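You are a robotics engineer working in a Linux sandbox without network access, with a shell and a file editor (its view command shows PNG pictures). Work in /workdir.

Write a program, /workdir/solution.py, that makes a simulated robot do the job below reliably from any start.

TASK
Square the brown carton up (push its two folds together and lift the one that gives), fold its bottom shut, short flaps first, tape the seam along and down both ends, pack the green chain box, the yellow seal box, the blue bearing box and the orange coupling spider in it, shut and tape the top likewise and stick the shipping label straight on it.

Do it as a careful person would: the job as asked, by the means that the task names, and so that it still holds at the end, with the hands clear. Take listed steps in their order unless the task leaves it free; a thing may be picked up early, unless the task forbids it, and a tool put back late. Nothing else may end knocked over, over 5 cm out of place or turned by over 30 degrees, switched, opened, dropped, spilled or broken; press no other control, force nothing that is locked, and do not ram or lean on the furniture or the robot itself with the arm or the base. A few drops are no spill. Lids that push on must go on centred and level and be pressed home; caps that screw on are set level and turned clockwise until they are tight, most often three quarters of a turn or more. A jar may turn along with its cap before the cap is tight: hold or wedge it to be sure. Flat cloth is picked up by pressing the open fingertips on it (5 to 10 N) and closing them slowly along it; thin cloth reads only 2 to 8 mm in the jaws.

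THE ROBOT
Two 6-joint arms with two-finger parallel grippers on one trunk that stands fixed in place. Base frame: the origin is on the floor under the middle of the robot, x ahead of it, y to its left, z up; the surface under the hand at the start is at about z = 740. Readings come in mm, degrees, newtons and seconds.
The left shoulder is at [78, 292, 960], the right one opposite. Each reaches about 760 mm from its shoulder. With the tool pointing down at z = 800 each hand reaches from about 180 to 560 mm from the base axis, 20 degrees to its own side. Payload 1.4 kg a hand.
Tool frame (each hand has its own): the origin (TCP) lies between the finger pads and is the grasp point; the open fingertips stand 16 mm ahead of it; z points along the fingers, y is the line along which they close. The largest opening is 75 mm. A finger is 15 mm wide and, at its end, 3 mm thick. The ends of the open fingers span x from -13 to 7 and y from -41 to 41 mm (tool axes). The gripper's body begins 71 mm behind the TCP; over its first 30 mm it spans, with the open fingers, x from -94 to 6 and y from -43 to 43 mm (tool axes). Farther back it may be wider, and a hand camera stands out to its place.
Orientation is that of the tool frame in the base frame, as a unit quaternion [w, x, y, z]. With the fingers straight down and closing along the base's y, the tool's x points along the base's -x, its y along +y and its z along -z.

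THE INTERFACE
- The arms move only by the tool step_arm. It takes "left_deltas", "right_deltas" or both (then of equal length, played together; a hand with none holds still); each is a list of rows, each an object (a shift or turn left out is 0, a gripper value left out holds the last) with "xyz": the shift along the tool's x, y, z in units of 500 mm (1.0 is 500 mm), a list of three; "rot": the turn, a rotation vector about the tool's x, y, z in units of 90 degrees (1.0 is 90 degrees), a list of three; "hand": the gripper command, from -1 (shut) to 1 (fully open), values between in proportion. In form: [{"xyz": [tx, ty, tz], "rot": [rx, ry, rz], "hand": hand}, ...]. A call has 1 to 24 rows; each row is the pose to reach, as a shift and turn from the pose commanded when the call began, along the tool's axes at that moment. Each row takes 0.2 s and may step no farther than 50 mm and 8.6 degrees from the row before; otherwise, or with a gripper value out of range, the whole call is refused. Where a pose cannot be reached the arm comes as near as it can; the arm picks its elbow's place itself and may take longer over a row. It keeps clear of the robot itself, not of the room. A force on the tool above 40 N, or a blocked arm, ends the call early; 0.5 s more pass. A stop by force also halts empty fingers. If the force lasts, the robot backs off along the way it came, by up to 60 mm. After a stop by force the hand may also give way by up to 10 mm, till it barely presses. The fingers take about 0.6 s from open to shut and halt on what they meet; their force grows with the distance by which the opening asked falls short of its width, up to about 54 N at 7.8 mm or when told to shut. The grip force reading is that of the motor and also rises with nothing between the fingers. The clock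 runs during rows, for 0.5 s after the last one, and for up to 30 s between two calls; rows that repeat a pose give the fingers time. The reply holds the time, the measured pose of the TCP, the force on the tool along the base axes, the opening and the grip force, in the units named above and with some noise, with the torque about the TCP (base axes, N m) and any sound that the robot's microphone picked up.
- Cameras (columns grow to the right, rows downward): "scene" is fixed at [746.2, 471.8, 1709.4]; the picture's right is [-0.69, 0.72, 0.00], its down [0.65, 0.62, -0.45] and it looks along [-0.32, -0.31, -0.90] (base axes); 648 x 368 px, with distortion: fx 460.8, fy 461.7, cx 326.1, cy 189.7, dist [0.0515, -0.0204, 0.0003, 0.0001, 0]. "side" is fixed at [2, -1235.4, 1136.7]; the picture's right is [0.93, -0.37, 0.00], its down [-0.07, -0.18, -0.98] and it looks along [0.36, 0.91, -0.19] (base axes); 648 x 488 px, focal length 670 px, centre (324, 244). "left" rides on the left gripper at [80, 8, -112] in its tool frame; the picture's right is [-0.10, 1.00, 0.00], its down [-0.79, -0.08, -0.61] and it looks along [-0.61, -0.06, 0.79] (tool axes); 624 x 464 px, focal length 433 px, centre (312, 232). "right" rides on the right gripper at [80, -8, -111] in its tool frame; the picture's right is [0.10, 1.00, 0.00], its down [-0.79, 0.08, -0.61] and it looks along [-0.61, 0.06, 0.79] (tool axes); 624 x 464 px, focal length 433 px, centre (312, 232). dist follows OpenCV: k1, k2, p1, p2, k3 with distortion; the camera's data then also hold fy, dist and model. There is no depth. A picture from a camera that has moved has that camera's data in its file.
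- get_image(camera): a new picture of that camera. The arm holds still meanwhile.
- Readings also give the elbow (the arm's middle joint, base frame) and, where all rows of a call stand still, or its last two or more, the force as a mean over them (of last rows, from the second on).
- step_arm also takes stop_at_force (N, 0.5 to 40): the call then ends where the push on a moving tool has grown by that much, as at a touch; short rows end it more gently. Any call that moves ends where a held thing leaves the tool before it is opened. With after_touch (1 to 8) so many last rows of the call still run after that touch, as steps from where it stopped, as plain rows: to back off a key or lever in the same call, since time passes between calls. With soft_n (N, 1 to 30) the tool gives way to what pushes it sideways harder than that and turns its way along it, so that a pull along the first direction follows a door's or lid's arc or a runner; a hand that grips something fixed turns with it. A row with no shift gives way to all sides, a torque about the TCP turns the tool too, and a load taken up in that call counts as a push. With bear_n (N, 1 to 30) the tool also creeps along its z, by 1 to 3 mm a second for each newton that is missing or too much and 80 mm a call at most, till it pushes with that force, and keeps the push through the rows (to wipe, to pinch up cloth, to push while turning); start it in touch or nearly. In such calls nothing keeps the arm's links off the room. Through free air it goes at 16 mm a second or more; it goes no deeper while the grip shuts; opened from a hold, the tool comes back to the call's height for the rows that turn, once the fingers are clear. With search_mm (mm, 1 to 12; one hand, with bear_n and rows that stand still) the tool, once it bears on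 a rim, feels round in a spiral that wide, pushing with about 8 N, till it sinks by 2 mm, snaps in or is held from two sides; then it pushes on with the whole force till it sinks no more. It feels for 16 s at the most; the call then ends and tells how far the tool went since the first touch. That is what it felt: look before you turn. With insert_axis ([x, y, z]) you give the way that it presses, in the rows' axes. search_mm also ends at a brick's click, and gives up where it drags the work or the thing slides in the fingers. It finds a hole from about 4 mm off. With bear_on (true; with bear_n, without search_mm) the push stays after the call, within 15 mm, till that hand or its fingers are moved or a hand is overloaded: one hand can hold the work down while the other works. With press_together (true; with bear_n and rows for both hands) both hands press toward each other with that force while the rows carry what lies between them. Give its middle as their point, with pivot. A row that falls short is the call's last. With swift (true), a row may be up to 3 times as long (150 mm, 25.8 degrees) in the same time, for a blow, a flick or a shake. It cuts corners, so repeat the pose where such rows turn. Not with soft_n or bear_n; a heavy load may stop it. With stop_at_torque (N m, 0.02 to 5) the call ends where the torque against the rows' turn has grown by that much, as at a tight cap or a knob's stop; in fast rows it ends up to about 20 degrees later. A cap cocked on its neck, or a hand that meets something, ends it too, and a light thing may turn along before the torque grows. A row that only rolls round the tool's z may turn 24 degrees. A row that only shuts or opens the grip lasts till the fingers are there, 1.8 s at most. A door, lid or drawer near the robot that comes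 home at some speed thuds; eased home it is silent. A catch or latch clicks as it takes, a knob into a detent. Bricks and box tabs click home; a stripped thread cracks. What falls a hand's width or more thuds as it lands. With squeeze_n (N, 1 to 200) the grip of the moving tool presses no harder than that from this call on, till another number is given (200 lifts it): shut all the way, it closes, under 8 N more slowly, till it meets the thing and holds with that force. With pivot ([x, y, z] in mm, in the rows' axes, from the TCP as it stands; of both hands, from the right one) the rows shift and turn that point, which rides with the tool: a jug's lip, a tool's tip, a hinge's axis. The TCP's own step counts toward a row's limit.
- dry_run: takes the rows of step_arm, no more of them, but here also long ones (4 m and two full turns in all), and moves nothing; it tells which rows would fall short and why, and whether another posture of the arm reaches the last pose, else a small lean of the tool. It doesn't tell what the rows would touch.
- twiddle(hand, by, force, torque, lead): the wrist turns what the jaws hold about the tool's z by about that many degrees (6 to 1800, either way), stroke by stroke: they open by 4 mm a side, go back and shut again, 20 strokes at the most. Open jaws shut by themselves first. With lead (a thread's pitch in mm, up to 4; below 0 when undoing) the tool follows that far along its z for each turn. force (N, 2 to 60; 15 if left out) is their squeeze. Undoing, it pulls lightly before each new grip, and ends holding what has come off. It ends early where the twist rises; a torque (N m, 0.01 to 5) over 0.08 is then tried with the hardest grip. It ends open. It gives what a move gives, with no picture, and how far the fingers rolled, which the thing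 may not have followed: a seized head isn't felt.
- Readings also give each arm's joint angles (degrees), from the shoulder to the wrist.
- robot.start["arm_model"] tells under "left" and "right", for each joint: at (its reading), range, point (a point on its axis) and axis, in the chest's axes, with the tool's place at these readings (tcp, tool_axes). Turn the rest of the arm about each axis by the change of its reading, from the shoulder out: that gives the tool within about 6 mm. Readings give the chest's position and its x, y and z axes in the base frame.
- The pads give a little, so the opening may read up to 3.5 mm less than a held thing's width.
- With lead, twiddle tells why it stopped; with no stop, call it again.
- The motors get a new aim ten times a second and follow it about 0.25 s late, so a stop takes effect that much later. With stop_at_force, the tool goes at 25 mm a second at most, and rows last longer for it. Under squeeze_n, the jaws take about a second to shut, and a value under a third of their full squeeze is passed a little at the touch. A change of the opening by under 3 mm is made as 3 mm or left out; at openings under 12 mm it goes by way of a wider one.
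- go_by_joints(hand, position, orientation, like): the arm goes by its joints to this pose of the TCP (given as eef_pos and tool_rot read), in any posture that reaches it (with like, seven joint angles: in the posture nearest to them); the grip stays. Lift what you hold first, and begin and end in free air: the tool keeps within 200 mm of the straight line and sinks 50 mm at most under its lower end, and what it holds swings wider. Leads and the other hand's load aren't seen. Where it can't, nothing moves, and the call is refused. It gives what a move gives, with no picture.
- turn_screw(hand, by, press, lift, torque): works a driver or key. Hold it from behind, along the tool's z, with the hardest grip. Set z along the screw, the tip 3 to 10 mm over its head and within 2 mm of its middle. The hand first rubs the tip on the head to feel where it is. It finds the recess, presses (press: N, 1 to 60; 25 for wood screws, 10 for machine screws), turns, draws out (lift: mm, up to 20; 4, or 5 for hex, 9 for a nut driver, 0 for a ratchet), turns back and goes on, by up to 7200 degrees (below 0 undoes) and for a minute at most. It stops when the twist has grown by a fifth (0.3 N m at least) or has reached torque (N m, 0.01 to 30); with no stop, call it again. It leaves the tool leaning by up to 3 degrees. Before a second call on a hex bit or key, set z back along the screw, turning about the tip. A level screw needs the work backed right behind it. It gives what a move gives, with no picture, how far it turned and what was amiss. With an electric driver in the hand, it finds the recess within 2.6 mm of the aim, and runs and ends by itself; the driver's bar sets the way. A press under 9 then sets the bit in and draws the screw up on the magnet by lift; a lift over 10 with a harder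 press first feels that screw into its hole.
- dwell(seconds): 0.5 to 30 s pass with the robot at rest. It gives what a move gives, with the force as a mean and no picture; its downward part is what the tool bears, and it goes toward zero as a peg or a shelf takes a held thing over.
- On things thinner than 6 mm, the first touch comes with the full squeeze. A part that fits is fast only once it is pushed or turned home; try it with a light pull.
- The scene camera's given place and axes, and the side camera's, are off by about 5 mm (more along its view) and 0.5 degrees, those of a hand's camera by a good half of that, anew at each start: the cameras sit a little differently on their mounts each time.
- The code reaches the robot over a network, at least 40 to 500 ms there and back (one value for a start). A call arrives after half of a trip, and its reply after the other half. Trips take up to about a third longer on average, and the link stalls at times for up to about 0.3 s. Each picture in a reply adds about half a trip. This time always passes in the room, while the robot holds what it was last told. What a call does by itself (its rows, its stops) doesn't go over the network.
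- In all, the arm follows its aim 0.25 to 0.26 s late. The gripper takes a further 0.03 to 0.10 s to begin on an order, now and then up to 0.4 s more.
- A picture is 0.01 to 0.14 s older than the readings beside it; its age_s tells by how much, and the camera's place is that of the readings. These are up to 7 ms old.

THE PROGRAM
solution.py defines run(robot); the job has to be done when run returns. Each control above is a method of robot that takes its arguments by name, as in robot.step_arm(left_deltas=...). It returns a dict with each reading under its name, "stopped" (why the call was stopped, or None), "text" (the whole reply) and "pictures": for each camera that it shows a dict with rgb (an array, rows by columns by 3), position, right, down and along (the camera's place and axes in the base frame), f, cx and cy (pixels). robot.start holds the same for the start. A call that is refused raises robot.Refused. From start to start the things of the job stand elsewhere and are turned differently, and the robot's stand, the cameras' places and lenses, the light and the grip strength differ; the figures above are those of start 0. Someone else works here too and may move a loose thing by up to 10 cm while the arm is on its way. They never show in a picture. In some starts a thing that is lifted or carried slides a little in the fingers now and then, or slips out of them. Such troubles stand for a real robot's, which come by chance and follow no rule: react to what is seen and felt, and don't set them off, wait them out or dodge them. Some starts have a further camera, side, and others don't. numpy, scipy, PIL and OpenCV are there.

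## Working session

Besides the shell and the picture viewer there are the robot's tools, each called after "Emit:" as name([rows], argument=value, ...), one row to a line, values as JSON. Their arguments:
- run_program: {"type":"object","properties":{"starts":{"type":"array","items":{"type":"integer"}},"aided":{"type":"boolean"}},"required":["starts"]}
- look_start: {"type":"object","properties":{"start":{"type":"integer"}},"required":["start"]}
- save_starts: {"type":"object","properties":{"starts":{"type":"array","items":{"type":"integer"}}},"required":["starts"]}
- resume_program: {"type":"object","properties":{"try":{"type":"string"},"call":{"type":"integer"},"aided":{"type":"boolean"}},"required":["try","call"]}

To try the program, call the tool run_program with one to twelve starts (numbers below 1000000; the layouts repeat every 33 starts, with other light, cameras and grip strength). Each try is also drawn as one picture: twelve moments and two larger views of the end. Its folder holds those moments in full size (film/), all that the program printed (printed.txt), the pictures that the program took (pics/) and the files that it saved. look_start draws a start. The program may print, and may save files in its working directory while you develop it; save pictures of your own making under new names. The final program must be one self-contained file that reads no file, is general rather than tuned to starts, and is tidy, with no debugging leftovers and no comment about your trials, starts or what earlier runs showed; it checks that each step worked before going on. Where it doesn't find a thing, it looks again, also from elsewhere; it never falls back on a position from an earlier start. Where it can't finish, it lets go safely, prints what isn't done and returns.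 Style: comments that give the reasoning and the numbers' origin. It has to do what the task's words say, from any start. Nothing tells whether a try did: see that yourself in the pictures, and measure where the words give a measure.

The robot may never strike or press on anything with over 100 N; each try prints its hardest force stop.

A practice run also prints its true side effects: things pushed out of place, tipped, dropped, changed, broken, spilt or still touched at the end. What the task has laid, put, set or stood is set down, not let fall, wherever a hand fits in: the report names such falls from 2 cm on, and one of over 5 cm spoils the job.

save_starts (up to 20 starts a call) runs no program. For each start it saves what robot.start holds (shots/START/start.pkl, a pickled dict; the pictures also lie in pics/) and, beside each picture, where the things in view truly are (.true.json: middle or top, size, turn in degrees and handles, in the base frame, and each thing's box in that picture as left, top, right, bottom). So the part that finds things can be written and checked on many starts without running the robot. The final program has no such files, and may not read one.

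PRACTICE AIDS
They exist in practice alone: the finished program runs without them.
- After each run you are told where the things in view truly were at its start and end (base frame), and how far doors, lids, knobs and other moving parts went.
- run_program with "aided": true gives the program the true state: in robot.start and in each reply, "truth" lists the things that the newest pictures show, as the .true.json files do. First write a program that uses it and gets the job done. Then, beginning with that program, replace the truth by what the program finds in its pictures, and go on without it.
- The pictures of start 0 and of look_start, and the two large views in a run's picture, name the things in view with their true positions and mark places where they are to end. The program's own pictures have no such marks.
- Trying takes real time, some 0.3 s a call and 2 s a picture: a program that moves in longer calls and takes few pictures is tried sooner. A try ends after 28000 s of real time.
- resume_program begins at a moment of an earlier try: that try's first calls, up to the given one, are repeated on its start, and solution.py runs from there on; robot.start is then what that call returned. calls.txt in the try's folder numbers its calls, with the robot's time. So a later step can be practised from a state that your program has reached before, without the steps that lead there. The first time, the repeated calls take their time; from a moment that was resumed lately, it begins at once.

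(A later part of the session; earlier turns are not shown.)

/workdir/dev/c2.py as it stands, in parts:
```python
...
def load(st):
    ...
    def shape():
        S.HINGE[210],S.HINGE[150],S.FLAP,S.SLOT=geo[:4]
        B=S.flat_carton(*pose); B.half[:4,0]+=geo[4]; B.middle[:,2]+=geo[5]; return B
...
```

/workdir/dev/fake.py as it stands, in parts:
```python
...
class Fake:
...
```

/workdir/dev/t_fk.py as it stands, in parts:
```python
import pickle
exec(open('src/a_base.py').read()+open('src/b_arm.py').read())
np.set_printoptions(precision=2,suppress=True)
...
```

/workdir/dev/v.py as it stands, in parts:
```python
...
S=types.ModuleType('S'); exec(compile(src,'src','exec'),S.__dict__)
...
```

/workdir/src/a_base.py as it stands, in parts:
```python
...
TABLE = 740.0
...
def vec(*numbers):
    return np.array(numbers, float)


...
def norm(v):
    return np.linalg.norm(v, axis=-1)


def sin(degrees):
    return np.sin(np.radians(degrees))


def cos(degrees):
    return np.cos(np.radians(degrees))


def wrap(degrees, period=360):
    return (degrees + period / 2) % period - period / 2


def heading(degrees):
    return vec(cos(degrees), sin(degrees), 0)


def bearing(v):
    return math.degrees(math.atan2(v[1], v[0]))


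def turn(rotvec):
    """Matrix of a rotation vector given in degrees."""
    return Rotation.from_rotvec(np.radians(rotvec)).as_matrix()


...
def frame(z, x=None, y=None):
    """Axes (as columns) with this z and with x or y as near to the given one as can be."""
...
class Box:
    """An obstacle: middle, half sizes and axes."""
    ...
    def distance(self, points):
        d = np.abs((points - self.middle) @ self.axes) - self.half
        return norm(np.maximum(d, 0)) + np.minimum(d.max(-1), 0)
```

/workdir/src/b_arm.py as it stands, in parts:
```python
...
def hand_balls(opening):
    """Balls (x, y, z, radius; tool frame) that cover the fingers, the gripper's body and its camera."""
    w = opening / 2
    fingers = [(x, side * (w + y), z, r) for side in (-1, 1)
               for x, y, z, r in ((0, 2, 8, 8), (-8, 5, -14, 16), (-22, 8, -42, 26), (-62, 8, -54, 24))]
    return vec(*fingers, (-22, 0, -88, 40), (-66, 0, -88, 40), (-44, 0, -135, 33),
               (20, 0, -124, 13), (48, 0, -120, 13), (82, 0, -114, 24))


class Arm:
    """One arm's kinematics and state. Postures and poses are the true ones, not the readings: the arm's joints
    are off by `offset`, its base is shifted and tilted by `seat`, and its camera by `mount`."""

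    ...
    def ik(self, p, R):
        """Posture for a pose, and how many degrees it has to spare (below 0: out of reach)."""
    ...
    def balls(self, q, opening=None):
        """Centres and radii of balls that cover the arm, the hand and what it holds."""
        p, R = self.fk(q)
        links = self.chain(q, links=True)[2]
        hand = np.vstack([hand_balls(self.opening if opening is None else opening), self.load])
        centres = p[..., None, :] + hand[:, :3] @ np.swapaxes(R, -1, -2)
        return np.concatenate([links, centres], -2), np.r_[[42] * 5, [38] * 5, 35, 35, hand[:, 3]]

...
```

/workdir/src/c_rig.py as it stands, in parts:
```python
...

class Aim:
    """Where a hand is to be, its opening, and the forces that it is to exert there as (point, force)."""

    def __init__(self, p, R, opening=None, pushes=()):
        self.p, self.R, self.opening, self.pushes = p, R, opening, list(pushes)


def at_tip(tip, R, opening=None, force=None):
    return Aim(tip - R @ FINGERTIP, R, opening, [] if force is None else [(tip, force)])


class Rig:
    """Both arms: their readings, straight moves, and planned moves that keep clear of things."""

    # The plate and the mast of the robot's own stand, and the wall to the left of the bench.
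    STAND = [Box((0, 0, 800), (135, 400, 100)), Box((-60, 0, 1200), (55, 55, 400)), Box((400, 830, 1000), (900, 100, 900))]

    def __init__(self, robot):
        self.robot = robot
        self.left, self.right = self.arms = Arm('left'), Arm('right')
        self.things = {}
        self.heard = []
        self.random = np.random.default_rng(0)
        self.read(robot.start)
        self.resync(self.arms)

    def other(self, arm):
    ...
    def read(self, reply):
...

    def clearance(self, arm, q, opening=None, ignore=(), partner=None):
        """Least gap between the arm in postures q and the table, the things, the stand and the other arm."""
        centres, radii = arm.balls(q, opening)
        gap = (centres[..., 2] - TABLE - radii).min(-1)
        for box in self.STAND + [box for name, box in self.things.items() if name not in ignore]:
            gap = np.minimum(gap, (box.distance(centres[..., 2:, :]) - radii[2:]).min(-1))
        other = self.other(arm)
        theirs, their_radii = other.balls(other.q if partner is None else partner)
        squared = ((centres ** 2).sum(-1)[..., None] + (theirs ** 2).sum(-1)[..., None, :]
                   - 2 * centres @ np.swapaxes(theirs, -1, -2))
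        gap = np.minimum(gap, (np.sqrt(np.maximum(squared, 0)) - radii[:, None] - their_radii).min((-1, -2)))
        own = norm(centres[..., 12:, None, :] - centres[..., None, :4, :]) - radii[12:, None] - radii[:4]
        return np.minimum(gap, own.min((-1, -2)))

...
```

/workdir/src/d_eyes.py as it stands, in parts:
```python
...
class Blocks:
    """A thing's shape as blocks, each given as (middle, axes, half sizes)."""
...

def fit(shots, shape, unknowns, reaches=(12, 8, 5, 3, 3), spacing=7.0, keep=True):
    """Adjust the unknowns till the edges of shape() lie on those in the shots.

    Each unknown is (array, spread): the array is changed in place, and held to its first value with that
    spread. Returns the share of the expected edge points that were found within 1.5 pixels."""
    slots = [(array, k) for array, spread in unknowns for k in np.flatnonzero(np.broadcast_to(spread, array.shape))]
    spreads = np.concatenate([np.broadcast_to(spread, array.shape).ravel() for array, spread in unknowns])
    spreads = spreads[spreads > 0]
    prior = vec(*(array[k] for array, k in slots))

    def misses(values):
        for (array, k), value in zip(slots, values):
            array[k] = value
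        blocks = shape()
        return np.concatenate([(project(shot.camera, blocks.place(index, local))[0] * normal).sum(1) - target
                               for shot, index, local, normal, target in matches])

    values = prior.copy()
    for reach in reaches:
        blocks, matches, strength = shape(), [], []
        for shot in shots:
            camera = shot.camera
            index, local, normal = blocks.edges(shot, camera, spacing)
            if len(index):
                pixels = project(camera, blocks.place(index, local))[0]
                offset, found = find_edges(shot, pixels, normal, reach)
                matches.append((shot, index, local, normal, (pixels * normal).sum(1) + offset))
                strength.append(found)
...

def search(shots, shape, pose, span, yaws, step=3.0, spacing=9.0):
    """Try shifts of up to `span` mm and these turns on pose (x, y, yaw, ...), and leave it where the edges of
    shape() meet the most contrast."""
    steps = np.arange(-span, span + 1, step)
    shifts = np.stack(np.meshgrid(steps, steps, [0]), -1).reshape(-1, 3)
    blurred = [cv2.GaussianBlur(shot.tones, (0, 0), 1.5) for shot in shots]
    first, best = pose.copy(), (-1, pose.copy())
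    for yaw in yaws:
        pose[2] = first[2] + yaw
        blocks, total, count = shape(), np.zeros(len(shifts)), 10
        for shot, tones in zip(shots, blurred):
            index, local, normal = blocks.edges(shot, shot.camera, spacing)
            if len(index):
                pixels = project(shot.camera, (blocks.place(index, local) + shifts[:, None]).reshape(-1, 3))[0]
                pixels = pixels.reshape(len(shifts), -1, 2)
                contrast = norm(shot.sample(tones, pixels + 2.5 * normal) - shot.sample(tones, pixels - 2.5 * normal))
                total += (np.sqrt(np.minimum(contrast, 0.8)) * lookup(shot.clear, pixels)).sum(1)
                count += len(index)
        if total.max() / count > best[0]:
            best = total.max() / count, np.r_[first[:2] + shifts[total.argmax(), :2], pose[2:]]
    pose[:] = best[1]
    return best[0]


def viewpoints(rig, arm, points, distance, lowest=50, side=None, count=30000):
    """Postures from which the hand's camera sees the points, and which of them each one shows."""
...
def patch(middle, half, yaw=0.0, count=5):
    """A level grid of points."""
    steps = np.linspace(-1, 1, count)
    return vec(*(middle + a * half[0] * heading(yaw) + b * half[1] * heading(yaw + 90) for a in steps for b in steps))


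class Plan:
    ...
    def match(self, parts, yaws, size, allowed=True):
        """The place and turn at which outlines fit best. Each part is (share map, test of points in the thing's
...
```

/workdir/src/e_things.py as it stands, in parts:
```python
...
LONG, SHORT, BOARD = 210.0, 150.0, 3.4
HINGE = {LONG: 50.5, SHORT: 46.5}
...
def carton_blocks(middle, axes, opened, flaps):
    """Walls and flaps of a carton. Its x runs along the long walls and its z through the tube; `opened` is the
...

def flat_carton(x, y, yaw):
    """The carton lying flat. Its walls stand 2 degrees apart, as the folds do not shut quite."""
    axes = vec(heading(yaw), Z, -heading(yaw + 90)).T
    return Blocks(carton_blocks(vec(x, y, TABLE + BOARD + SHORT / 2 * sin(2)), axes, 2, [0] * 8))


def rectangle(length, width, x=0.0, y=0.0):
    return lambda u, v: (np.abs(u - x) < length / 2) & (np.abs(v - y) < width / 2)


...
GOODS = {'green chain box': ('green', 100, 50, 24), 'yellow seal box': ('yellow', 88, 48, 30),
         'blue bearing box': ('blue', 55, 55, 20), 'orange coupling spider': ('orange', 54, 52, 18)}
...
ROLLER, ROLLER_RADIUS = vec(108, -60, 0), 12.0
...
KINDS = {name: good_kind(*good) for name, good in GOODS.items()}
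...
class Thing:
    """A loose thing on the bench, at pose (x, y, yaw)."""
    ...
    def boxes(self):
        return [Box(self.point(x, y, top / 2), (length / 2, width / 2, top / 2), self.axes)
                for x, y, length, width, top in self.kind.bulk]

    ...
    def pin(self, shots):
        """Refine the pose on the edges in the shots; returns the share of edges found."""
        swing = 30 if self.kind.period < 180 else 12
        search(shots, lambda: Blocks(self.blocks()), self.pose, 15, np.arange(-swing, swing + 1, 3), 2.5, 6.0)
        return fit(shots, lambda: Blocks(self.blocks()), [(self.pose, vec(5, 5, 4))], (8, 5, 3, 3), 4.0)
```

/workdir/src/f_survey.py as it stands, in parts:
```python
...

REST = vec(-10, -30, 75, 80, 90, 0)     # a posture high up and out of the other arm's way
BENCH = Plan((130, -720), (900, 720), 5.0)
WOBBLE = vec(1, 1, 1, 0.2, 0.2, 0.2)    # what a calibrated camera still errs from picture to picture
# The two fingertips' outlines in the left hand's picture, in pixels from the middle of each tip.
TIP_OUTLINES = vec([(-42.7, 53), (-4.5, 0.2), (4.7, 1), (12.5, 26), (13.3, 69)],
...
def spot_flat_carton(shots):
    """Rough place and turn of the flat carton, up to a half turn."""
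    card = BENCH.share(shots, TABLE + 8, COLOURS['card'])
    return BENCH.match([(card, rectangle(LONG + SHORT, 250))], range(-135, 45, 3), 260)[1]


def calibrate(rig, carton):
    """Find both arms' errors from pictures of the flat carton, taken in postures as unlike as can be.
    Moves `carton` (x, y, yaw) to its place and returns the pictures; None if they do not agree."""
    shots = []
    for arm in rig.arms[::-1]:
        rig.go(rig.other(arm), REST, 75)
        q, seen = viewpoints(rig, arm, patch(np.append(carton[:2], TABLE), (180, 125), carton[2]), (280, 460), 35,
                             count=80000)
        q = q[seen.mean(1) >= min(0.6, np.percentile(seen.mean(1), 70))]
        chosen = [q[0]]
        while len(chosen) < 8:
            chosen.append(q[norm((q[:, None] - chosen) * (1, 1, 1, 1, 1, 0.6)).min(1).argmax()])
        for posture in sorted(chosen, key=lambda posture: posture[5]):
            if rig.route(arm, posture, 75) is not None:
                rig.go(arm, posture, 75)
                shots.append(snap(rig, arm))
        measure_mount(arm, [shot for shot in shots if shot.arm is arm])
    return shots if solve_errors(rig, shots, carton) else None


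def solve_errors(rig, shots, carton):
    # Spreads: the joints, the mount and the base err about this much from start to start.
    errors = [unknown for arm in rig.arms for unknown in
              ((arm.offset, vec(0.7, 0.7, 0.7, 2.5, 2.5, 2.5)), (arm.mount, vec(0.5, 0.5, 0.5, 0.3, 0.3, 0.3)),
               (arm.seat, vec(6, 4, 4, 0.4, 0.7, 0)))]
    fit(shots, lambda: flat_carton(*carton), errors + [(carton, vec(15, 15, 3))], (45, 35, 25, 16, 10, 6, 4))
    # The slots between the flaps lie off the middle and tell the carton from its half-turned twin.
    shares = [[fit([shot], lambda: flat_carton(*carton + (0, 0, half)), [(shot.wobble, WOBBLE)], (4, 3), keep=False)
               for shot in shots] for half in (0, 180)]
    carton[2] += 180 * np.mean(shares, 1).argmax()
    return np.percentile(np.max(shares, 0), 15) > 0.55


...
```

```bash
cd /workdir && python3 - <<'E'
p='src/c_rig.py'; s=open(p).read()
s=s.replace('''    # The plate and the mast of the robot's own stand, and the wall to the left of the bench.
    STAND = [Box((0, 0, 800), (135, 400, 100)), Box((-60, 0, 1200), (55, 55, 400)), Box((400, 830, 1000), (900, 100, 900))]

''','')
s=s.replace('''        self.things = {}
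''','''        # The plate and the mast of the robot's own stand, and the wall to the left of the bench.
        self.fixtures = [Box((0, 0, 800), (135, 400, 100)), Box((-60, 0, 1200), (55, 55, 400)),
                         Box((400, 830, 1000), (900, 100, 900))]
        self.things = []
''')
s=s.replace('''    def clearance(self, arm, q, opening=None, ignore=(), partner=None):
        """Least gap between the arm in postures q and the table, the things, the stand and the other arm."""
        centres, radii = arm.balls(q, opening)
        gap = (centres[..., 2] - TABLE - radii).min(-1)
        for box in self.STAND + [box for name, box in self.things.items() if name not in ignore]:
            gap = np.minimum(gap, (box.distance(centres[..., 2:, :]) - radii[2:]).min(-1))
        other = self.other(arm)
''','''    def boxes(self, ignore=()):
        return self.fixtures + [box for thing in self.things if thing not in ignore for box in thing.boxes()]

    def reach(self, arm, aims, ignore=(), partner=REST):
        """Over all these aims: the least joint travel to spare, and the least gap to what is not to be touched."""
        q, spare = arm.ik(vec(*(aim.p for aim in aims)), vec(*(aim.R for aim in aims)))
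        if spare.min() < -12:
            return spare.min(), 0.0
        opening = max(aim.opening or 0 for aim in aims)
        return spare.min(), self.clearance(arm, q, opening, ignore, partner, low=True).min()

    def clearance(self, arm, q, opening=None, ignore=(), partner=None, low=False):
        """Least gap between the arm in postures q and the table, the things, the fixtures and the other arm.
        With `low`, the fingers and their load are meant to be at the table."""
        centres, radii = arm.balls(q, opening)
        gap = (centres[..., 2] - TABLE - radii)[..., HAND_BODY if low else slice(None)].min(-1)
        for box in self.boxes(ignore):
            gap = np.minimum(gap, (box.distance(centres[..., 2:, :]) - radii[2:]).min(-1))
        other = self.other(arm)
''')
s=s.replace('''class Aim:''','''REST = vec(-10, -30, 75, 80, 90, 0)     # a posture high up and out of the other arm's way


class Aim:''')
open(p,'w').write(s)
p='src/f_survey.py'; s=open(p).read()
s=s.replace('''REST = vec(-10, -30, 75, 80, 90, 0)     # a posture high up and out of the other arm's way
''','')
open(p,'w').write(s)
p='src/b_arm.py'; s=open(p).read()
s=s.replace('''               for x, y, z, r in ((0, 2, 8, 8), (-8, 5, -14, 16), (-22, 8, -42, 26), (-62, 8, -54, 24))]
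    return vec(*fingers, (-22, 0, -88, 40), (-66, 0, -88, 40), (-44, 0, -135, 33),
               (20, 0, -124, 13), (48, 0, -120, 13), (82, 0, -114, 24))
''','''               for x, y, z, r in ((0, 2, 8, 8), (-8, 5, -14, 16), (-22, 8, -42, 26), (-62, 8, -54, 24))]
    return vec(*fingers, (-22, 0, -88, 40), (-66, 0, -88, 40), (-44, 0, -135, 33),
               (20, 0, -124, 13), (48, 0, -120, 13), (82, 0, -114, 24))


# Among an arm's balls (12 of the links, then those of the hand, then the load's): the hand without its fingertips.
HAND_BODY = np.r_[14:16, 18:26]
''')
open(p,'w').write(s)
E
cat >> dev/v.py <<'E'
import json
def truth(st):
    T={}
    for f in sorted(glob.glob(f'/workdir/shots/{st}/pics/*.true.json')):
        j=json.load(open(f)); j=j if isinstance(j,list) else next(v for v in j.values() if isinstance(v,list))
        T.update({t['name']:t for t in j})
    return T
E
cat > dev/d3.py <<'E'
from v import *
from fake import Fake
def tool(h,b,roll=0):
    d=S.heading(h); return S.frame(d*S.sin(b)-S.Z*S.cos(b),x=d)@S.turn(S.X*roll)
bad=0;n=0
for st in range(33):
    T=truth(st); rig=S.Rig(Fake(st)); o=f'{st}: '
    for g,(col,L,W,H) in S.GOODS.items():
        if g not in T: o+=' ?'; continue
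        c=np.array(T[g]['centre']); per=S.KINDS[g].period; best={}
        for arm in rig.arms:
          for roll in (0,12):
            m=-99
            for h in np.arange(0,360,per)+T[g]['yaw']:
                for b in range(-45,61,5):
                  for r in {roll,-roll}:
                    R=tool(h,b,r); sp,gap=rig.reach(arm,[S.at_tip(np.r_[c[:2],748],R,70),S.at_tip(np.r_[c[:2],800],R,70)])
                    if gap>3: m=max(m,sp)
            best[arm.name[0],roll]=m
        n+=1
        if best['l',0]<4: bad+=1; o+=f" {col}{c[:2].astype(int).tolist()} r{S.norm(c[:2]-[60,300]):.0f} {[round(v) for v in best.values()]}"
    print(o)
print(bad,n)
E
cd dev && python3 d3.py 2>&1 | tail -36 | cut -c1-200
```

```text
0:  green[623, 223] r568 [-99, 13, -99, -99]
1: 
2: 
3: 
4: 
5: 
6:  green[682, 382] r627 [-99, 0, -99, -99] orange[705, 32] r698 [-99, -10, -99, -99]
7: 
8: 
9: 
10: 
11: 
12: 
13: 
14: 
15: 
16: 
17: 
18:  green[671, 406] r620 [-99, -99, -99, -99]
19: 
20: 
21:  green[687, 405] r636 [-99, -99, -99, -99]
22: 
23: 
24: 
25: 
26: 
27: 
28: 
29: 
30: 
31: 
32: 
5 132
```

```bash
cd /workdir
python3 - <<'E'
p='src/e_things.py'; s=open(p).read()
a=s.index('def flat_carton'); b=s.index('def rectangle')
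s=s[:a]+'''class Carton:
    """The carton at pose (x, y, yaw). `attitude` holds its axes at yaw 0; its z points to its bottom flaps.
    It starts flat, with its walls 2 degrees apart, as the folds do not shut quite."""

    name = 'carton'

    def __init__(self, pose, attitude=vec(X, Z, -Y).T, opened=2.0, flaps=(0,) * 8):
        self.pose, self.attitude, self.opened, self.flaps = vec(*pose), attitude, vec(opened), vec(*flaps)

    def moved(self, pose):
        return Carton(pose, self.attitude, self.opened[0], self.flaps)

    @property
    def axes(self):
        return turn(Z * self.pose[2]) @ self.attitude

    def blocks(self):
        blocks = carton_blocks(vec(*self.pose[:2], 0), self.axes, self.opened[0], self.flaps)
        rise = TABLE - min(middle[2] - np.abs(axes[2]) @ half for middle, axes, half in blocks)
        return [(middle + Z * rise, axes, half) for middle, axes, half in blocks]

    @property
    def middle(self):
        return np.mean([wall[0] for wall in self.blocks()[:4]], 0)

    def corners(self):
        signs = vec(*((a, b, c) for a in (-1, 1) for b in (-1, 1) for c in (-1, 1)))
        return np.concatenate([middle + signs * half @ axes.T for middle, axes, half in self.blocks()])

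    def boxes(self):
        local = self.corners() @ self.axes
        return [Box(self.axes @ (local.max(0) + local.min(0)) / 2, np.ptp(local, axis=0) / 2, self.axes)]

    def points(self):
        return self.corners()[::3]

    def wall(self, towards):
        """The wall that faces most nearly that way: its number, its middle and its outward normal."""
        walls = self.blocks()[:4]
        k = int(np.argmax([axes[:, 1] @ towards for _, axes, _ in walls]))
        return k, walls[k][0], walls[k][1][:, 1]

    def flap(self, towards):
        """That wall's upper flap on the standing carton: its number, its hinge's middle and the way inward."""
        k, middle, out = self.wall(towards)
        return k + 4 * (self.axes[2, 2] < 0), middle + Z * HINGE[(LONG, SHORT)[k % 2]], -out

    def lengthwise(self, near):
        """The heading of its length, of the two the one nearer to `near`."""
        return near + wrap(bearing(self.axes[:, 0]) - near, 180)


'''+s[b:]
open(p,'w').write(s)
p='src/f_survey.py'; s=open(p).read()
s=s.replace("    return BENCH.match([(card, rectangle(LONG + SHORT, 250))], range(-135, 45, 3), 260)[1]","    return Carton(BENCH.match([(card, rectangle(LONG + SHORT, 250))], range(-135, 45, 3), 260)[1])")
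s=s.replace('''    Moves `carton` (x, y, yaw) to its place and returns the pictures; None if they do not agree."""''','''    Moves `carton` to its place and returns the pictures; None if they do not agree."""''')
s=s.replace('''viewpoints(rig, arm, patch(np.append(carton[:2], TABLE), (180, 125), carton[2]), (280, 460), 35,
                             count=80000)''','''viewpoints(rig, arm, patch(carton.middle, (180, 125), carton.pose[2]), (280, 460), 35, count=80000)''')
s=s.replace('''    fit(shots, lambda: flat_carton(*carton), errors + [(carton, vec(15, 15, 3))], (45, 35, 25, 16, 10, 6, 4))''','''    fit(shots, carton, errors + [(carton.pose, vec(15, 15, 3))], (45, 35, 25, 16, 10, 6, 4))''')
s=s.replace('''[[fit([shot], lambda: flat_carton(*carton + (0, 0, half)), [(shot.wobble''','''[[fit([shot], carton.moved(carton.pose + (0, 0, half)), [(shot.wobble''')
s=s.replace("    carton[2] += 180","    carton.pose[2] += 180")
open(p,'w').write(s)
p='src/d_eyes.py'; s=open(p).read()
s=s.replace("def fit(shots, shape, unknowns","def fit(shots, thing, unknowns").replace("till the edges of shape() lie","till the thing's edges lie")
s=s.replace("        blocks = shape()\n","        blocks = Blocks(thing.blocks())\n").replace("blocks, matches, strength = shape(), [], []","blocks, matches, strength = Blocks(thing.blocks()), [], []")
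s=s.replace("def search(shots, shape, pose, span, yaws, step=3.0, spacing=9.0):","def search(shots, thing, span, yaws, step=3.0, spacing=9.0):")
s=s.replace('''    """Try shifts of up to `span` mm and these turns on pose (x, y, yaw, ...), and leave it where the edges of
    shape() meet the most contrast."""
''','''    """Try shifts of up to `span` mm and these turns on a thing; leave it where its edges meet the most contrast."""
    pose = thing.pose
''').replace("blocks, total, count = shape(),","blocks, total, count = Blocks(thing.blocks()),")
open(p,'w').write(s)
p='src/e_things.py'; s=open(p).read()
s=s.replace("search(shots, lambda: Blocks(self.blocks()), self.pose, 15,","search(shots, self, 15,").replace("fit(shots, lambda: Blocks(self.blocks()), [","fit(shots, self, [")
open(p,'w').write(s)
p='src/c_rig.py'; s=open(p).read()
a=s.index('    def reach(self'); b=s.index('    def clearance')
s=s[:a]+'''    def room(self, ways, ignore=()):
        """Over all the hands' aims: the least joint travel to spare, and the least gap to what is not to be touched."""
        postures = {arm: arm.ik(vec(*(aim.p for aim in way)), vec(*(aim.R for aim in way))) for arm, way in ways.items()}
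        spare = min(spare.min() for _, spare in postures.values())
        if spare < -12:
            return spare, spare
        return spare, min(self.clearance(arm, postures[arm][0], max(aim.opening or 0 for aim in way), ignore,
                                         postures.get(self.other(arm), [REST])[0], low=True).min()
                          for arm, way in ways.items())

'''+s[b:]
s=s.replace('''class Rig:''','''def tool(towards, lean=0.0, roll=0.0):
    """Tool axes with the fingers down and the camera on the side `towards`. A lean swings the fingertips to that
    side, and a roll swings them to its left."""
    return turn(Z * towards) @ turn(Y * -lean) @ vec(X, -Y, -Z) @ turn(X * roll)


class Rig:''')
open(p,'w').write(s)
E
cat > dev/d4.py <<'E'
from v import *
from fake import Fake
globals().update({k:v for k,v in S.__dict__.items() if not k.startswith('__')})
rig=Rig(Fake(0)); L,R_=rig.arms
print(tool(180,-20,30)[:,2])
def gun_axes(d,lam):
    x=-Z*cos(lam)-heading(d)*sin(lam); return frame(np.cross(Z,heading(d)),x=x)
def gun_aim(roller,G,al=15,gx=-85):
    return Aim(roller+G@(vec(gx,-26,26-29)-ROLLER),G@tool(0,al),22)
def gunballs(al=15,gx=-85):
    B=[(x,-26,0,20) for x in(-170,-140,-110,-80)]+[(30*cos(a),30*sin(a),0,38) for a in range(0,360,60)]+[(70,-45,0,30),(100,-52,0,26)]
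    B=vec(*B); B[:,:3]=(B[:,:3]-vec(gx,-26,-3))@tool(0,al); return B
for W in (380,420,465):
  for d in (120,135,150,160,170):
    o=f'W{W} d{d}: '
    for yc in(-40,0,40):
      for H in (180,106):
        top=vec(W,yc,740+H); D=heading(d); R_.load=gunballs()
        path=[(-135,-45,15),(-120,-45,15),(-120,12,15),(-60,12,12),(-10,12,10)]
        w=[gun_aim(top+D*a+Z*z,gun_axes(d,l)) for a,z,l in path]
        hold=at_tip(top+D*80,tool(d,-35),58)
        s1=rig.room({R_:w,L:[hold]*len(w)})
        path=[(-10,12,10),(50,12,30),(105,12,48),(120,0,48),(120,-45,48),(150,-50,48),(160,-55,25),(160,-55,10)]
        w=[gun_aim(top+D*a+Z*z,gun_axes(d,l)) for a,z,l in path]
        best=max((min(rig.room({R_:w,L:[at_tip(top+D*a+heading(d-90)*55,tool(d+h,-p,r),0)]*len(w)})),a,h,p,r) for a in(-60,0) for h in (0,-45,-90) for p in(0,20,40) for r in(0,25,45))
        o+=f'| y{yc} H{H} {s1[0]:.0f},{s1[1]:.0f} {rig.room({R_:w})[0]:.0f},{rig.room({R_:w})[1]:.0f} {best[0]:.0f} '
    print(o)
E
cd dev && python3 d4.py 2>&1 | tail -36 | cut -c1-220
```

```text
[ 0.3 -0.5 -0.8]
W380 d120: | y-40 H180 45,29 22,41 -13 | y-40 H106 31,29 22,0 -19 | y0 H180 48,30 22,27 -12 | y0 H106 35,30 22,0 -15 | y40 H180 52,30 21,3 -16 | y40 H106 40,30 22,-22 -13 
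W380 d135: | y-40 H180 50,22 30,11 5 | y-40 H106 37,22 30,-7 -7 | y0 H180 53,23 31,11 -13 | y0 H106 41,23 31,-7 -8 | y40 H180 48,25 31,12 -13 | y40 H106 36,25 31,-7 -15 
W380 d150: | y-40 H180 48,20 37,-14 -13 | y-40 H106 45,20 26,-14 -14 | y0 H180 54,20 41,-14 -13 | y0 H106 43,20 33,-14 -14 | y40 H180 48,20 41,-8 -8 | y40 H106 36,20 41,-8 -8 
W380 d160: | y-40 H180 38,23 26,-16 -16 | y-40 H106 38,14 15,-16 -16 | y0 H180 44,22 33,-16 -13 | y0 H106 44,14 24,-16 -15 | y40 H180 49,21 41,-15 -12 | y40 H106 39,14 33,-15 -15 
W380 d170: | y-40 H180 30,29 17,4 4 | y-40 H106 30,4 4,-8 -8 | y0 H180 34,27 23,1 1 | y0 H106 34,4 11,-8 -8 | y40 H180 39,25 29,-6 -6 | y40 H106 39,4 20,-8 -8 
W420 d120: | y-40 H180 51,30 26,62 -13 | y-40 H106 39,30 26,36 -16 | y0 H180 54,30 26,53 -13 | y0 H106 42,30 26,32 -13 | y40 H180 56,30 21,31 -13 | y40 H106 47,30 25,5 -17 
W420 d135: | y-40 H180 58,23 36,41 -6 | y-40 H106 46,23 36,10 6 | y0 H180 59,24 36,39 -12 | y0 H106 49,24 36,10 -8 | y40 H180 55,27 35,38 -13 | y40 H106 44,27 35,10 -14 
W420 d150: | y-40 H180 47,20 37,27 8 | y-40 H106 47,20 28,1 1 | y0 H180 52,20 45,25 8 | y0 H106 49,20 37,1 1 | y40 H180 54,20 47,25 8 | y40 H106 43,20 42,1 1 
W420 d160: | y-40 H180 37,22 26,26 8 | y-40 H106 37,22 15,3 3 | y0 H180 42,21 33,26 8 | y0 H106 42,21 24,3 3 | y40 H180 47,20 41,24 8 | y40 H106 45,20 33,3 3 
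W420 d170: | y-40 H180 28,26 17,44 10 | y-40 H106 28,26 4,13 4 | y0 H180 33,25 22,39 8 | y0 H106 33,25 12,13 11 | y40 H180 37,23 29,35 8 | y40 H106 37,23 20,13 11 
W465 d120: | y-40 H180 55,30 31,82 -19 | y-40 H106 48,30 31,79 -15 | y0 H180 55,30 30,64 -18 | y0 H106 52,30 30,58 -14 | y40 H180 54,30 17,41 -12 | y40 H106 56,30 30,36 -16 
W465 d135: | y-40 H180 60,24 42,66 -6 | y-40 H106 56,24 42,52 -8 | y0 H180 61,26 41,64 -12 | y0 H106 58,26 41,52 -8 | y40 H180 60,28 41,61 -19 | y40 H106 53,28 41,52 -15 
W465 d150: | y-40 H180 45,20 38,61 8 | y-40 H106 45,20 30,42 8 | y0 H180 50,20 46,57 8 | y0 H106 50,20 38,42 8 | y40 H180 55,21 54,55 8 | y40 H106 52,21 41,42 8 
W465 d160: | y-40 H180 36,21 27,71 8 | y-40 H106 36,21 17,39 8 | y0 H180 40,20 34,65 8 | y0 H106 40,20 25,39 8 | y40 H180 45,20 42,59 8 | y40 H106 45,20 34,39 8 
W465 d170: | y-40 H180 27,24 17,89 8 | y-40 H106 27,24 5,36 5 | y0 H180 31,23 23,85 8 | y0 H106 31,23 13,36 8 | y40 H180 23,21 30,80 8 | y40 H106 35,21 21,36 8 
```

```bash
cd /workdir
cat > dev/d5.py <<'E'
from v import *
from fake import Fake
globals().update({k:v for k,v in S.__dict__.items() if not k.startswith('__')})
rig=Rig(Fake(0)); L,R_=rig.arms
def ways(W,y0,y1,ax0,ax1,half,h0,h1,lean,p0,up=0,near=0):
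    w={L:[],R_:[]}
    for t in np.linspace(0,1,7):
        a=90*t; ax=ax0+(ax1-ax0)*t; out=heading(ax); c=vec(W,y0+(y1-y0)*t,740+h0*cos(a)+h1*sin(a))
        off=turn(out*a)@(Z*up+heading(ax+90)*near)
        for arm in rig.arms:
            R=turn(out*(a-p0))@tool(ax+(0 if arm is L else 180),-lean)
            w[arm].append(at_tip(c+off+out*arm.side*half,R,50 if arm is L else 0))
    return w
for W in (430,470):
  for nm,args in (('tip1',(115,20,90,90,108.5,78.5,125)),('tip2',(20,20,70,70,78.5,125,108.5)),('tip2s',(20,20,70,90,78.5,125,108.5)),('tip3',(20,20,70,70,78.5,108.5,54)),('tip3s',(20,20,90,90,78.5,108.5,54))):
    o=f'{W} {nm}: '
    for lean in (55,62,70):
      o+=f'|| '
      for p0 in (80,90,100,110,120):
        s=rig.room(ways(W,*args,lean,p0,0,20 if '3' in nm else 0)); o+=f'{s[0]:.0f},{s[1]:.0f} '
    print(o)
# short flaps / turn / long flaps
for W in (430,470):
  for H in (171.5,100):
    o=f'W{W} H{H} short: '
    for p in (10,15,20,25):
        w={a:[at_tip(vec(W-15,20,740+H)+a.side*Y*(105-s)+Z*z,tool(180,-p),60) for s,z in((-50,90),(-45,52),(20,10),(15,-28))] for a in rig.arms}
        o+='%d: %.0f,%.0f  '%(p,*rig.room(w))
    o+=' long: '
    for p in (0,15,30):
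      for r in (35,45):
        w={a:[at_tip(vec(W,20,740+H)+a.side*heading(70)*(75-s)+Z*z,tool(160,-p,a.side*r),0) for s,z in((-30,90),(-5,57),(45,5))] for a in rig.arms}
        o+='%d/%d: %.0f,%.0f  '%(p,r,*rig.room(w))
    o+=' turn: '
    for p in (20,30,40):
        w={L:[at_tip(vec(W,20,740+H+50+u)+heading(d+90)*77,tool(d,-p),40) for d in (90,125,160) for u in (0,50)]}
        o+='%d: %.0f,%.0f  '%(p,*rig.room(w))
    print(o)
  for yf in (20,60):
    o=f'W{W} yf{yf} square: '
    for p in (0,10,20):
        w={L:[at_tip(vec(W,yf+180,744),tool(180,-p,45),0)]*3,R_:[at_tip(vec(W,yf+y,740+z),tool(180,-p,-45),0) for y,z in((-180,9),(-165,95),(-30,153))]}
        o+='%d: %.0f,%.0f  '%(p,*rig.room(w))
        w={R_:[at_tip(vec(W,yf+y,740+z),tool(180,-p,-30),0) for y,z in((-30,153),(76,108))]}
        o+='over %.0f,%.0f | '%rig.room(w)
    print(o)
E
cd dev && python3 d5.py 2>&1 | tail -36 | cut -c1-260
```

```text
430 tip1: || -20,-20 -42,-42 -58,-58 -69,-69 -77,-77 || -15,-15 -36,-36 -58,-58 -72,-72 -81,-81 || -15,-15 -29,-29 -75,-75 -91,-91 -98,-98 
430 tip2: || -18,-18 -31,-31 -42,-42 -50,-50 -59,-59 || -22,-22 -34,-34 -43,-43 -52,-52 -63,-63 || -25,-25 -34,-34 -52,-52 -70,-70 -79,-79 
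430 tip2s: || -18,-18 -31,-31 -42,-42 -50,-50 -59,-59 || -22,-22 -34,-34 -43,-43 -52,-52 -63,-63 || -25,-25 -34,-34 -52,-52 -70,-70 -79,-79 
430 tip3: || -24,-24 -36,-36 -46,-46 -56,-56 -65,-65 || -29,-29 -39,-39 -47,-47 -59,-59 -70,-70 || -33,-33 -41,-41 -64,-64 -80,-80 -87,-87 
430 tip3s: || -27,-27 -41,-41 -52,-52 -59,-59 -63,-63 || -24,-24 -38,-38 -48,-48 -55,-55 -61,-61 || -21,-21 -33,-33 -43,-43 -50,-50 -56,-56 
470 tip1: || -10,29 -31,-31 -46,-46 -58,-58 -66,-66 || -7,28 -26,-26 -45,-45 -60,-60 -69,-69 || -6,27 -20,-20 -54,-54 -72,-72 -82,-82 
470 tip2: || -20,-20 -23,-23 -34,-34 -42,-42 -52,-52 || -24,-24 -25,-25 -34,-34 -45,-45 -56,-56 || -32,-32 -25,-25 -46,-46 -63,-63 -71,-71 
470 tip2s: || -11,41 -23,-23 -34,-34 -42,-42 -52,-52 || -14,-14 -25,-25 -34,-34 -45,-45 -56,-56 || -16,-16 -25,-25 -46,-46 -63,-63 -71,-71 
470 tip3: || -17,-17 -29,-29 -38,-38 -47,-47 -57,-57 || -21,-21 -31,-31 -39,-39 -52,-52 -62,-62 || -29,-29 -31,-31 -58,-58 -73,-73 -79,-79 
470 tip3s: || -15,-15 -30,-30 -41,-41 -49,-49 -54,-54 || -13,-13 -27,-27 -37,-37 -46,-46 -52,-52 || -10,19 -22,-22 -33,-33 -41,-41 -47,-47 
W430 H171.5 short: 10: 4,34  15: 12,34  20: 19,34  25: 26,34   long: 0/35: -33,-33  0/45: -33,-33  15/35: 1,22  15/45: -5,33  30/35: 30,22  30/45: 24,33   turn: 20: -14,-14  30: 19,125  40: 30,139  
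W430 H100 short: 10: 22,34  15: 29,34  20: 35,34  25: 42,34   long: 0/35: -16,-16  0/45: -19,-19  15/35: 21,22  15/45: 15,33  30/35: 45,22  30/45: 38,33   turn: 20: 19,113  30: 36,129  40: 47,113  
W430 yf20 square: 0: 43,13  over 31,94 | 10: 42,17  over 48,108 | 20: 42,19  over 62,118 | 
W430 yf60 square: 0: 42,13  over 9,76 | 10: 42,17  over 38,96 | 20: 40,19  over 61,109 | 
W470 H171.5 short: 10: -5,34  15: 6,34  20: 15,34  25: 24,34   long: 0/35: -68,-68  0/45: -69,-69  15/35: -21,-21  15/45: -27,-27  30/35: 23,22  30/45: 15,33   turn: 20: -37,-37  30: 3,105  40: 26,132  
W470 H100 short: 10: 17,34  15: 25,34  20: 33,34  25: 40,34   long: 0/35: -40,-40  0/45: -43,-43  15/35: 9,22  15/45: -1,33  30/35: 40,22  30/45: 32,33   turn: 20: -0,81  30: 32,120  40: 42,130  
W470 yf20 square: 0: 37,13  over -2,60 | 10: 42,17  over 29,94 | 20: 42,19  over 57,107 | 
W470 yf60 square: 0: 35,13  over -23,-23 | 10: 42,17  over 7,74 | 20: 40,19  over 37,96 | 
```

```bash
cd /workdir && cat > dev/d5.py <<'E'
from v import *
from fake import Fake
globals().update({k:v for k,v in S.__dict__.items() if not k.startswith('__')})
rig=Rig(Fake(0)); L,R_=rig.arms
def ways(W,W1,var,y0,y1,ax0,ax1,half,h0,h1,lean,p0,up=0,near=0):
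    w={L:[],R_:[]}
    for t in np.linspace(0,1,7):
        a=90*t; ax=ax0+(ax1-ax0)*t; out=heading(ax); c=vec(W+(W1-W)*t,y0+(y1-y0)*t,740+h0*cos(a)+h1*sin(a))
        off=turn(out*a)@(Z*up+heading(ax+90)*near)
        for arm in rig.arms:
            R=turn(out*(a-p0))@(tool(ax+(0 if arm is L else 180),-lean) if var else tool(ax+90,0,arm.side*lean))
            w[arm].append(at_tip(c+off+out*arm.side*half,R,50 if arm is L and var else 0))
    return w
for W,W1 in ((430,400),(430,430),(470,420),(470,440),(470,470)):
  for nm,args in (('tip1',(115,20,90,90,108.5,78.5,125)),('tip2',(20,20,70,90,78.5,125,108.5)),('tip3',(20,20,90,90,78.5,108.5,54)),('tip3far',(20,20,90,90,78.5,108.5,54))):
    o=f'{W}->{W1} {nm}: '
    for var,leans in ((0,(25,32,40,50,60)),(1,(55,62,70))):
      r=[]
      for lean in leans:
        for p0 in range(30,86,5):
            s=rig.room(ways(W+(40 if 'far' in nm else 0),W1,var,*args,lean,p0,0,20 if '3' in nm else 0)); r.append((min(s),lean,p0,s))
      b=max(r); o+=f' || lean{b[1]} p{b[2]} {b[3][0]:.0f},{b[3][1]:.0f}'
    print(o)
E
cd dev && python3 d5.py 2>&1 | tail -36 | cut -c1-260
```

```text
430->400 tip1:  || lean50 p65 16,16 || lean55 p60 12,50
430->400 tip2:  || lean25 p75 21,53 || lean55 p60 14,44
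430->400 tip3:  || lean60 p60 24,43 || lean62 p55 18,41
430->400 tip3far:  || lean50 p65 27,46 || lean62 p55 21,41
430->430 tip1:  || lean40 p70 11,12 || lean55 p60 6,50
430->430 tip2:  || lean32 p75 19,51 || lean55 p60 14,44
430->430 tip3:  || lean50 p65 21,46 || lean62 p55 17,41
430->430 tip3far:  || lean60 p65 25,39 || lean55 p60 20,57
470->420 tip1:  || lean40 p70 13,12 || lean55 p65 12,45
470->420 tip2:  || lean32 p75 21,51 || lean55 p60 13,72
470->420 tip3:  || lean60 p65 25,39 || lean55 p60 20,57
470->420 tip3far:  || lean60 p70 25,31 || lean55 p60 23,57
470->440 tip1:  || lean60 p65 10,9 || lean55 p65 11,45
470->440 tip2:  || lean50 p70 17,53 || lean55 p60 12,72
470->440 tip3:  || lean60 p65 25,39 || lean62 p60 18,41
470->440 tip3far:  || lean60 p70 25,31 || lean62 p60 22,41
470->470 tip1:  || lean50 p70 3,7 || lean62 p65 7,43
470->470 tip2:  || lean40 p75 13,49 || lean55 p65 11,61
470->470 tip3:  || lean60 p70 19,31 || lean70 p60 15,23
470->470 tip3far:  || lean60 p70 23,31 || lean55 p65 18,57
```

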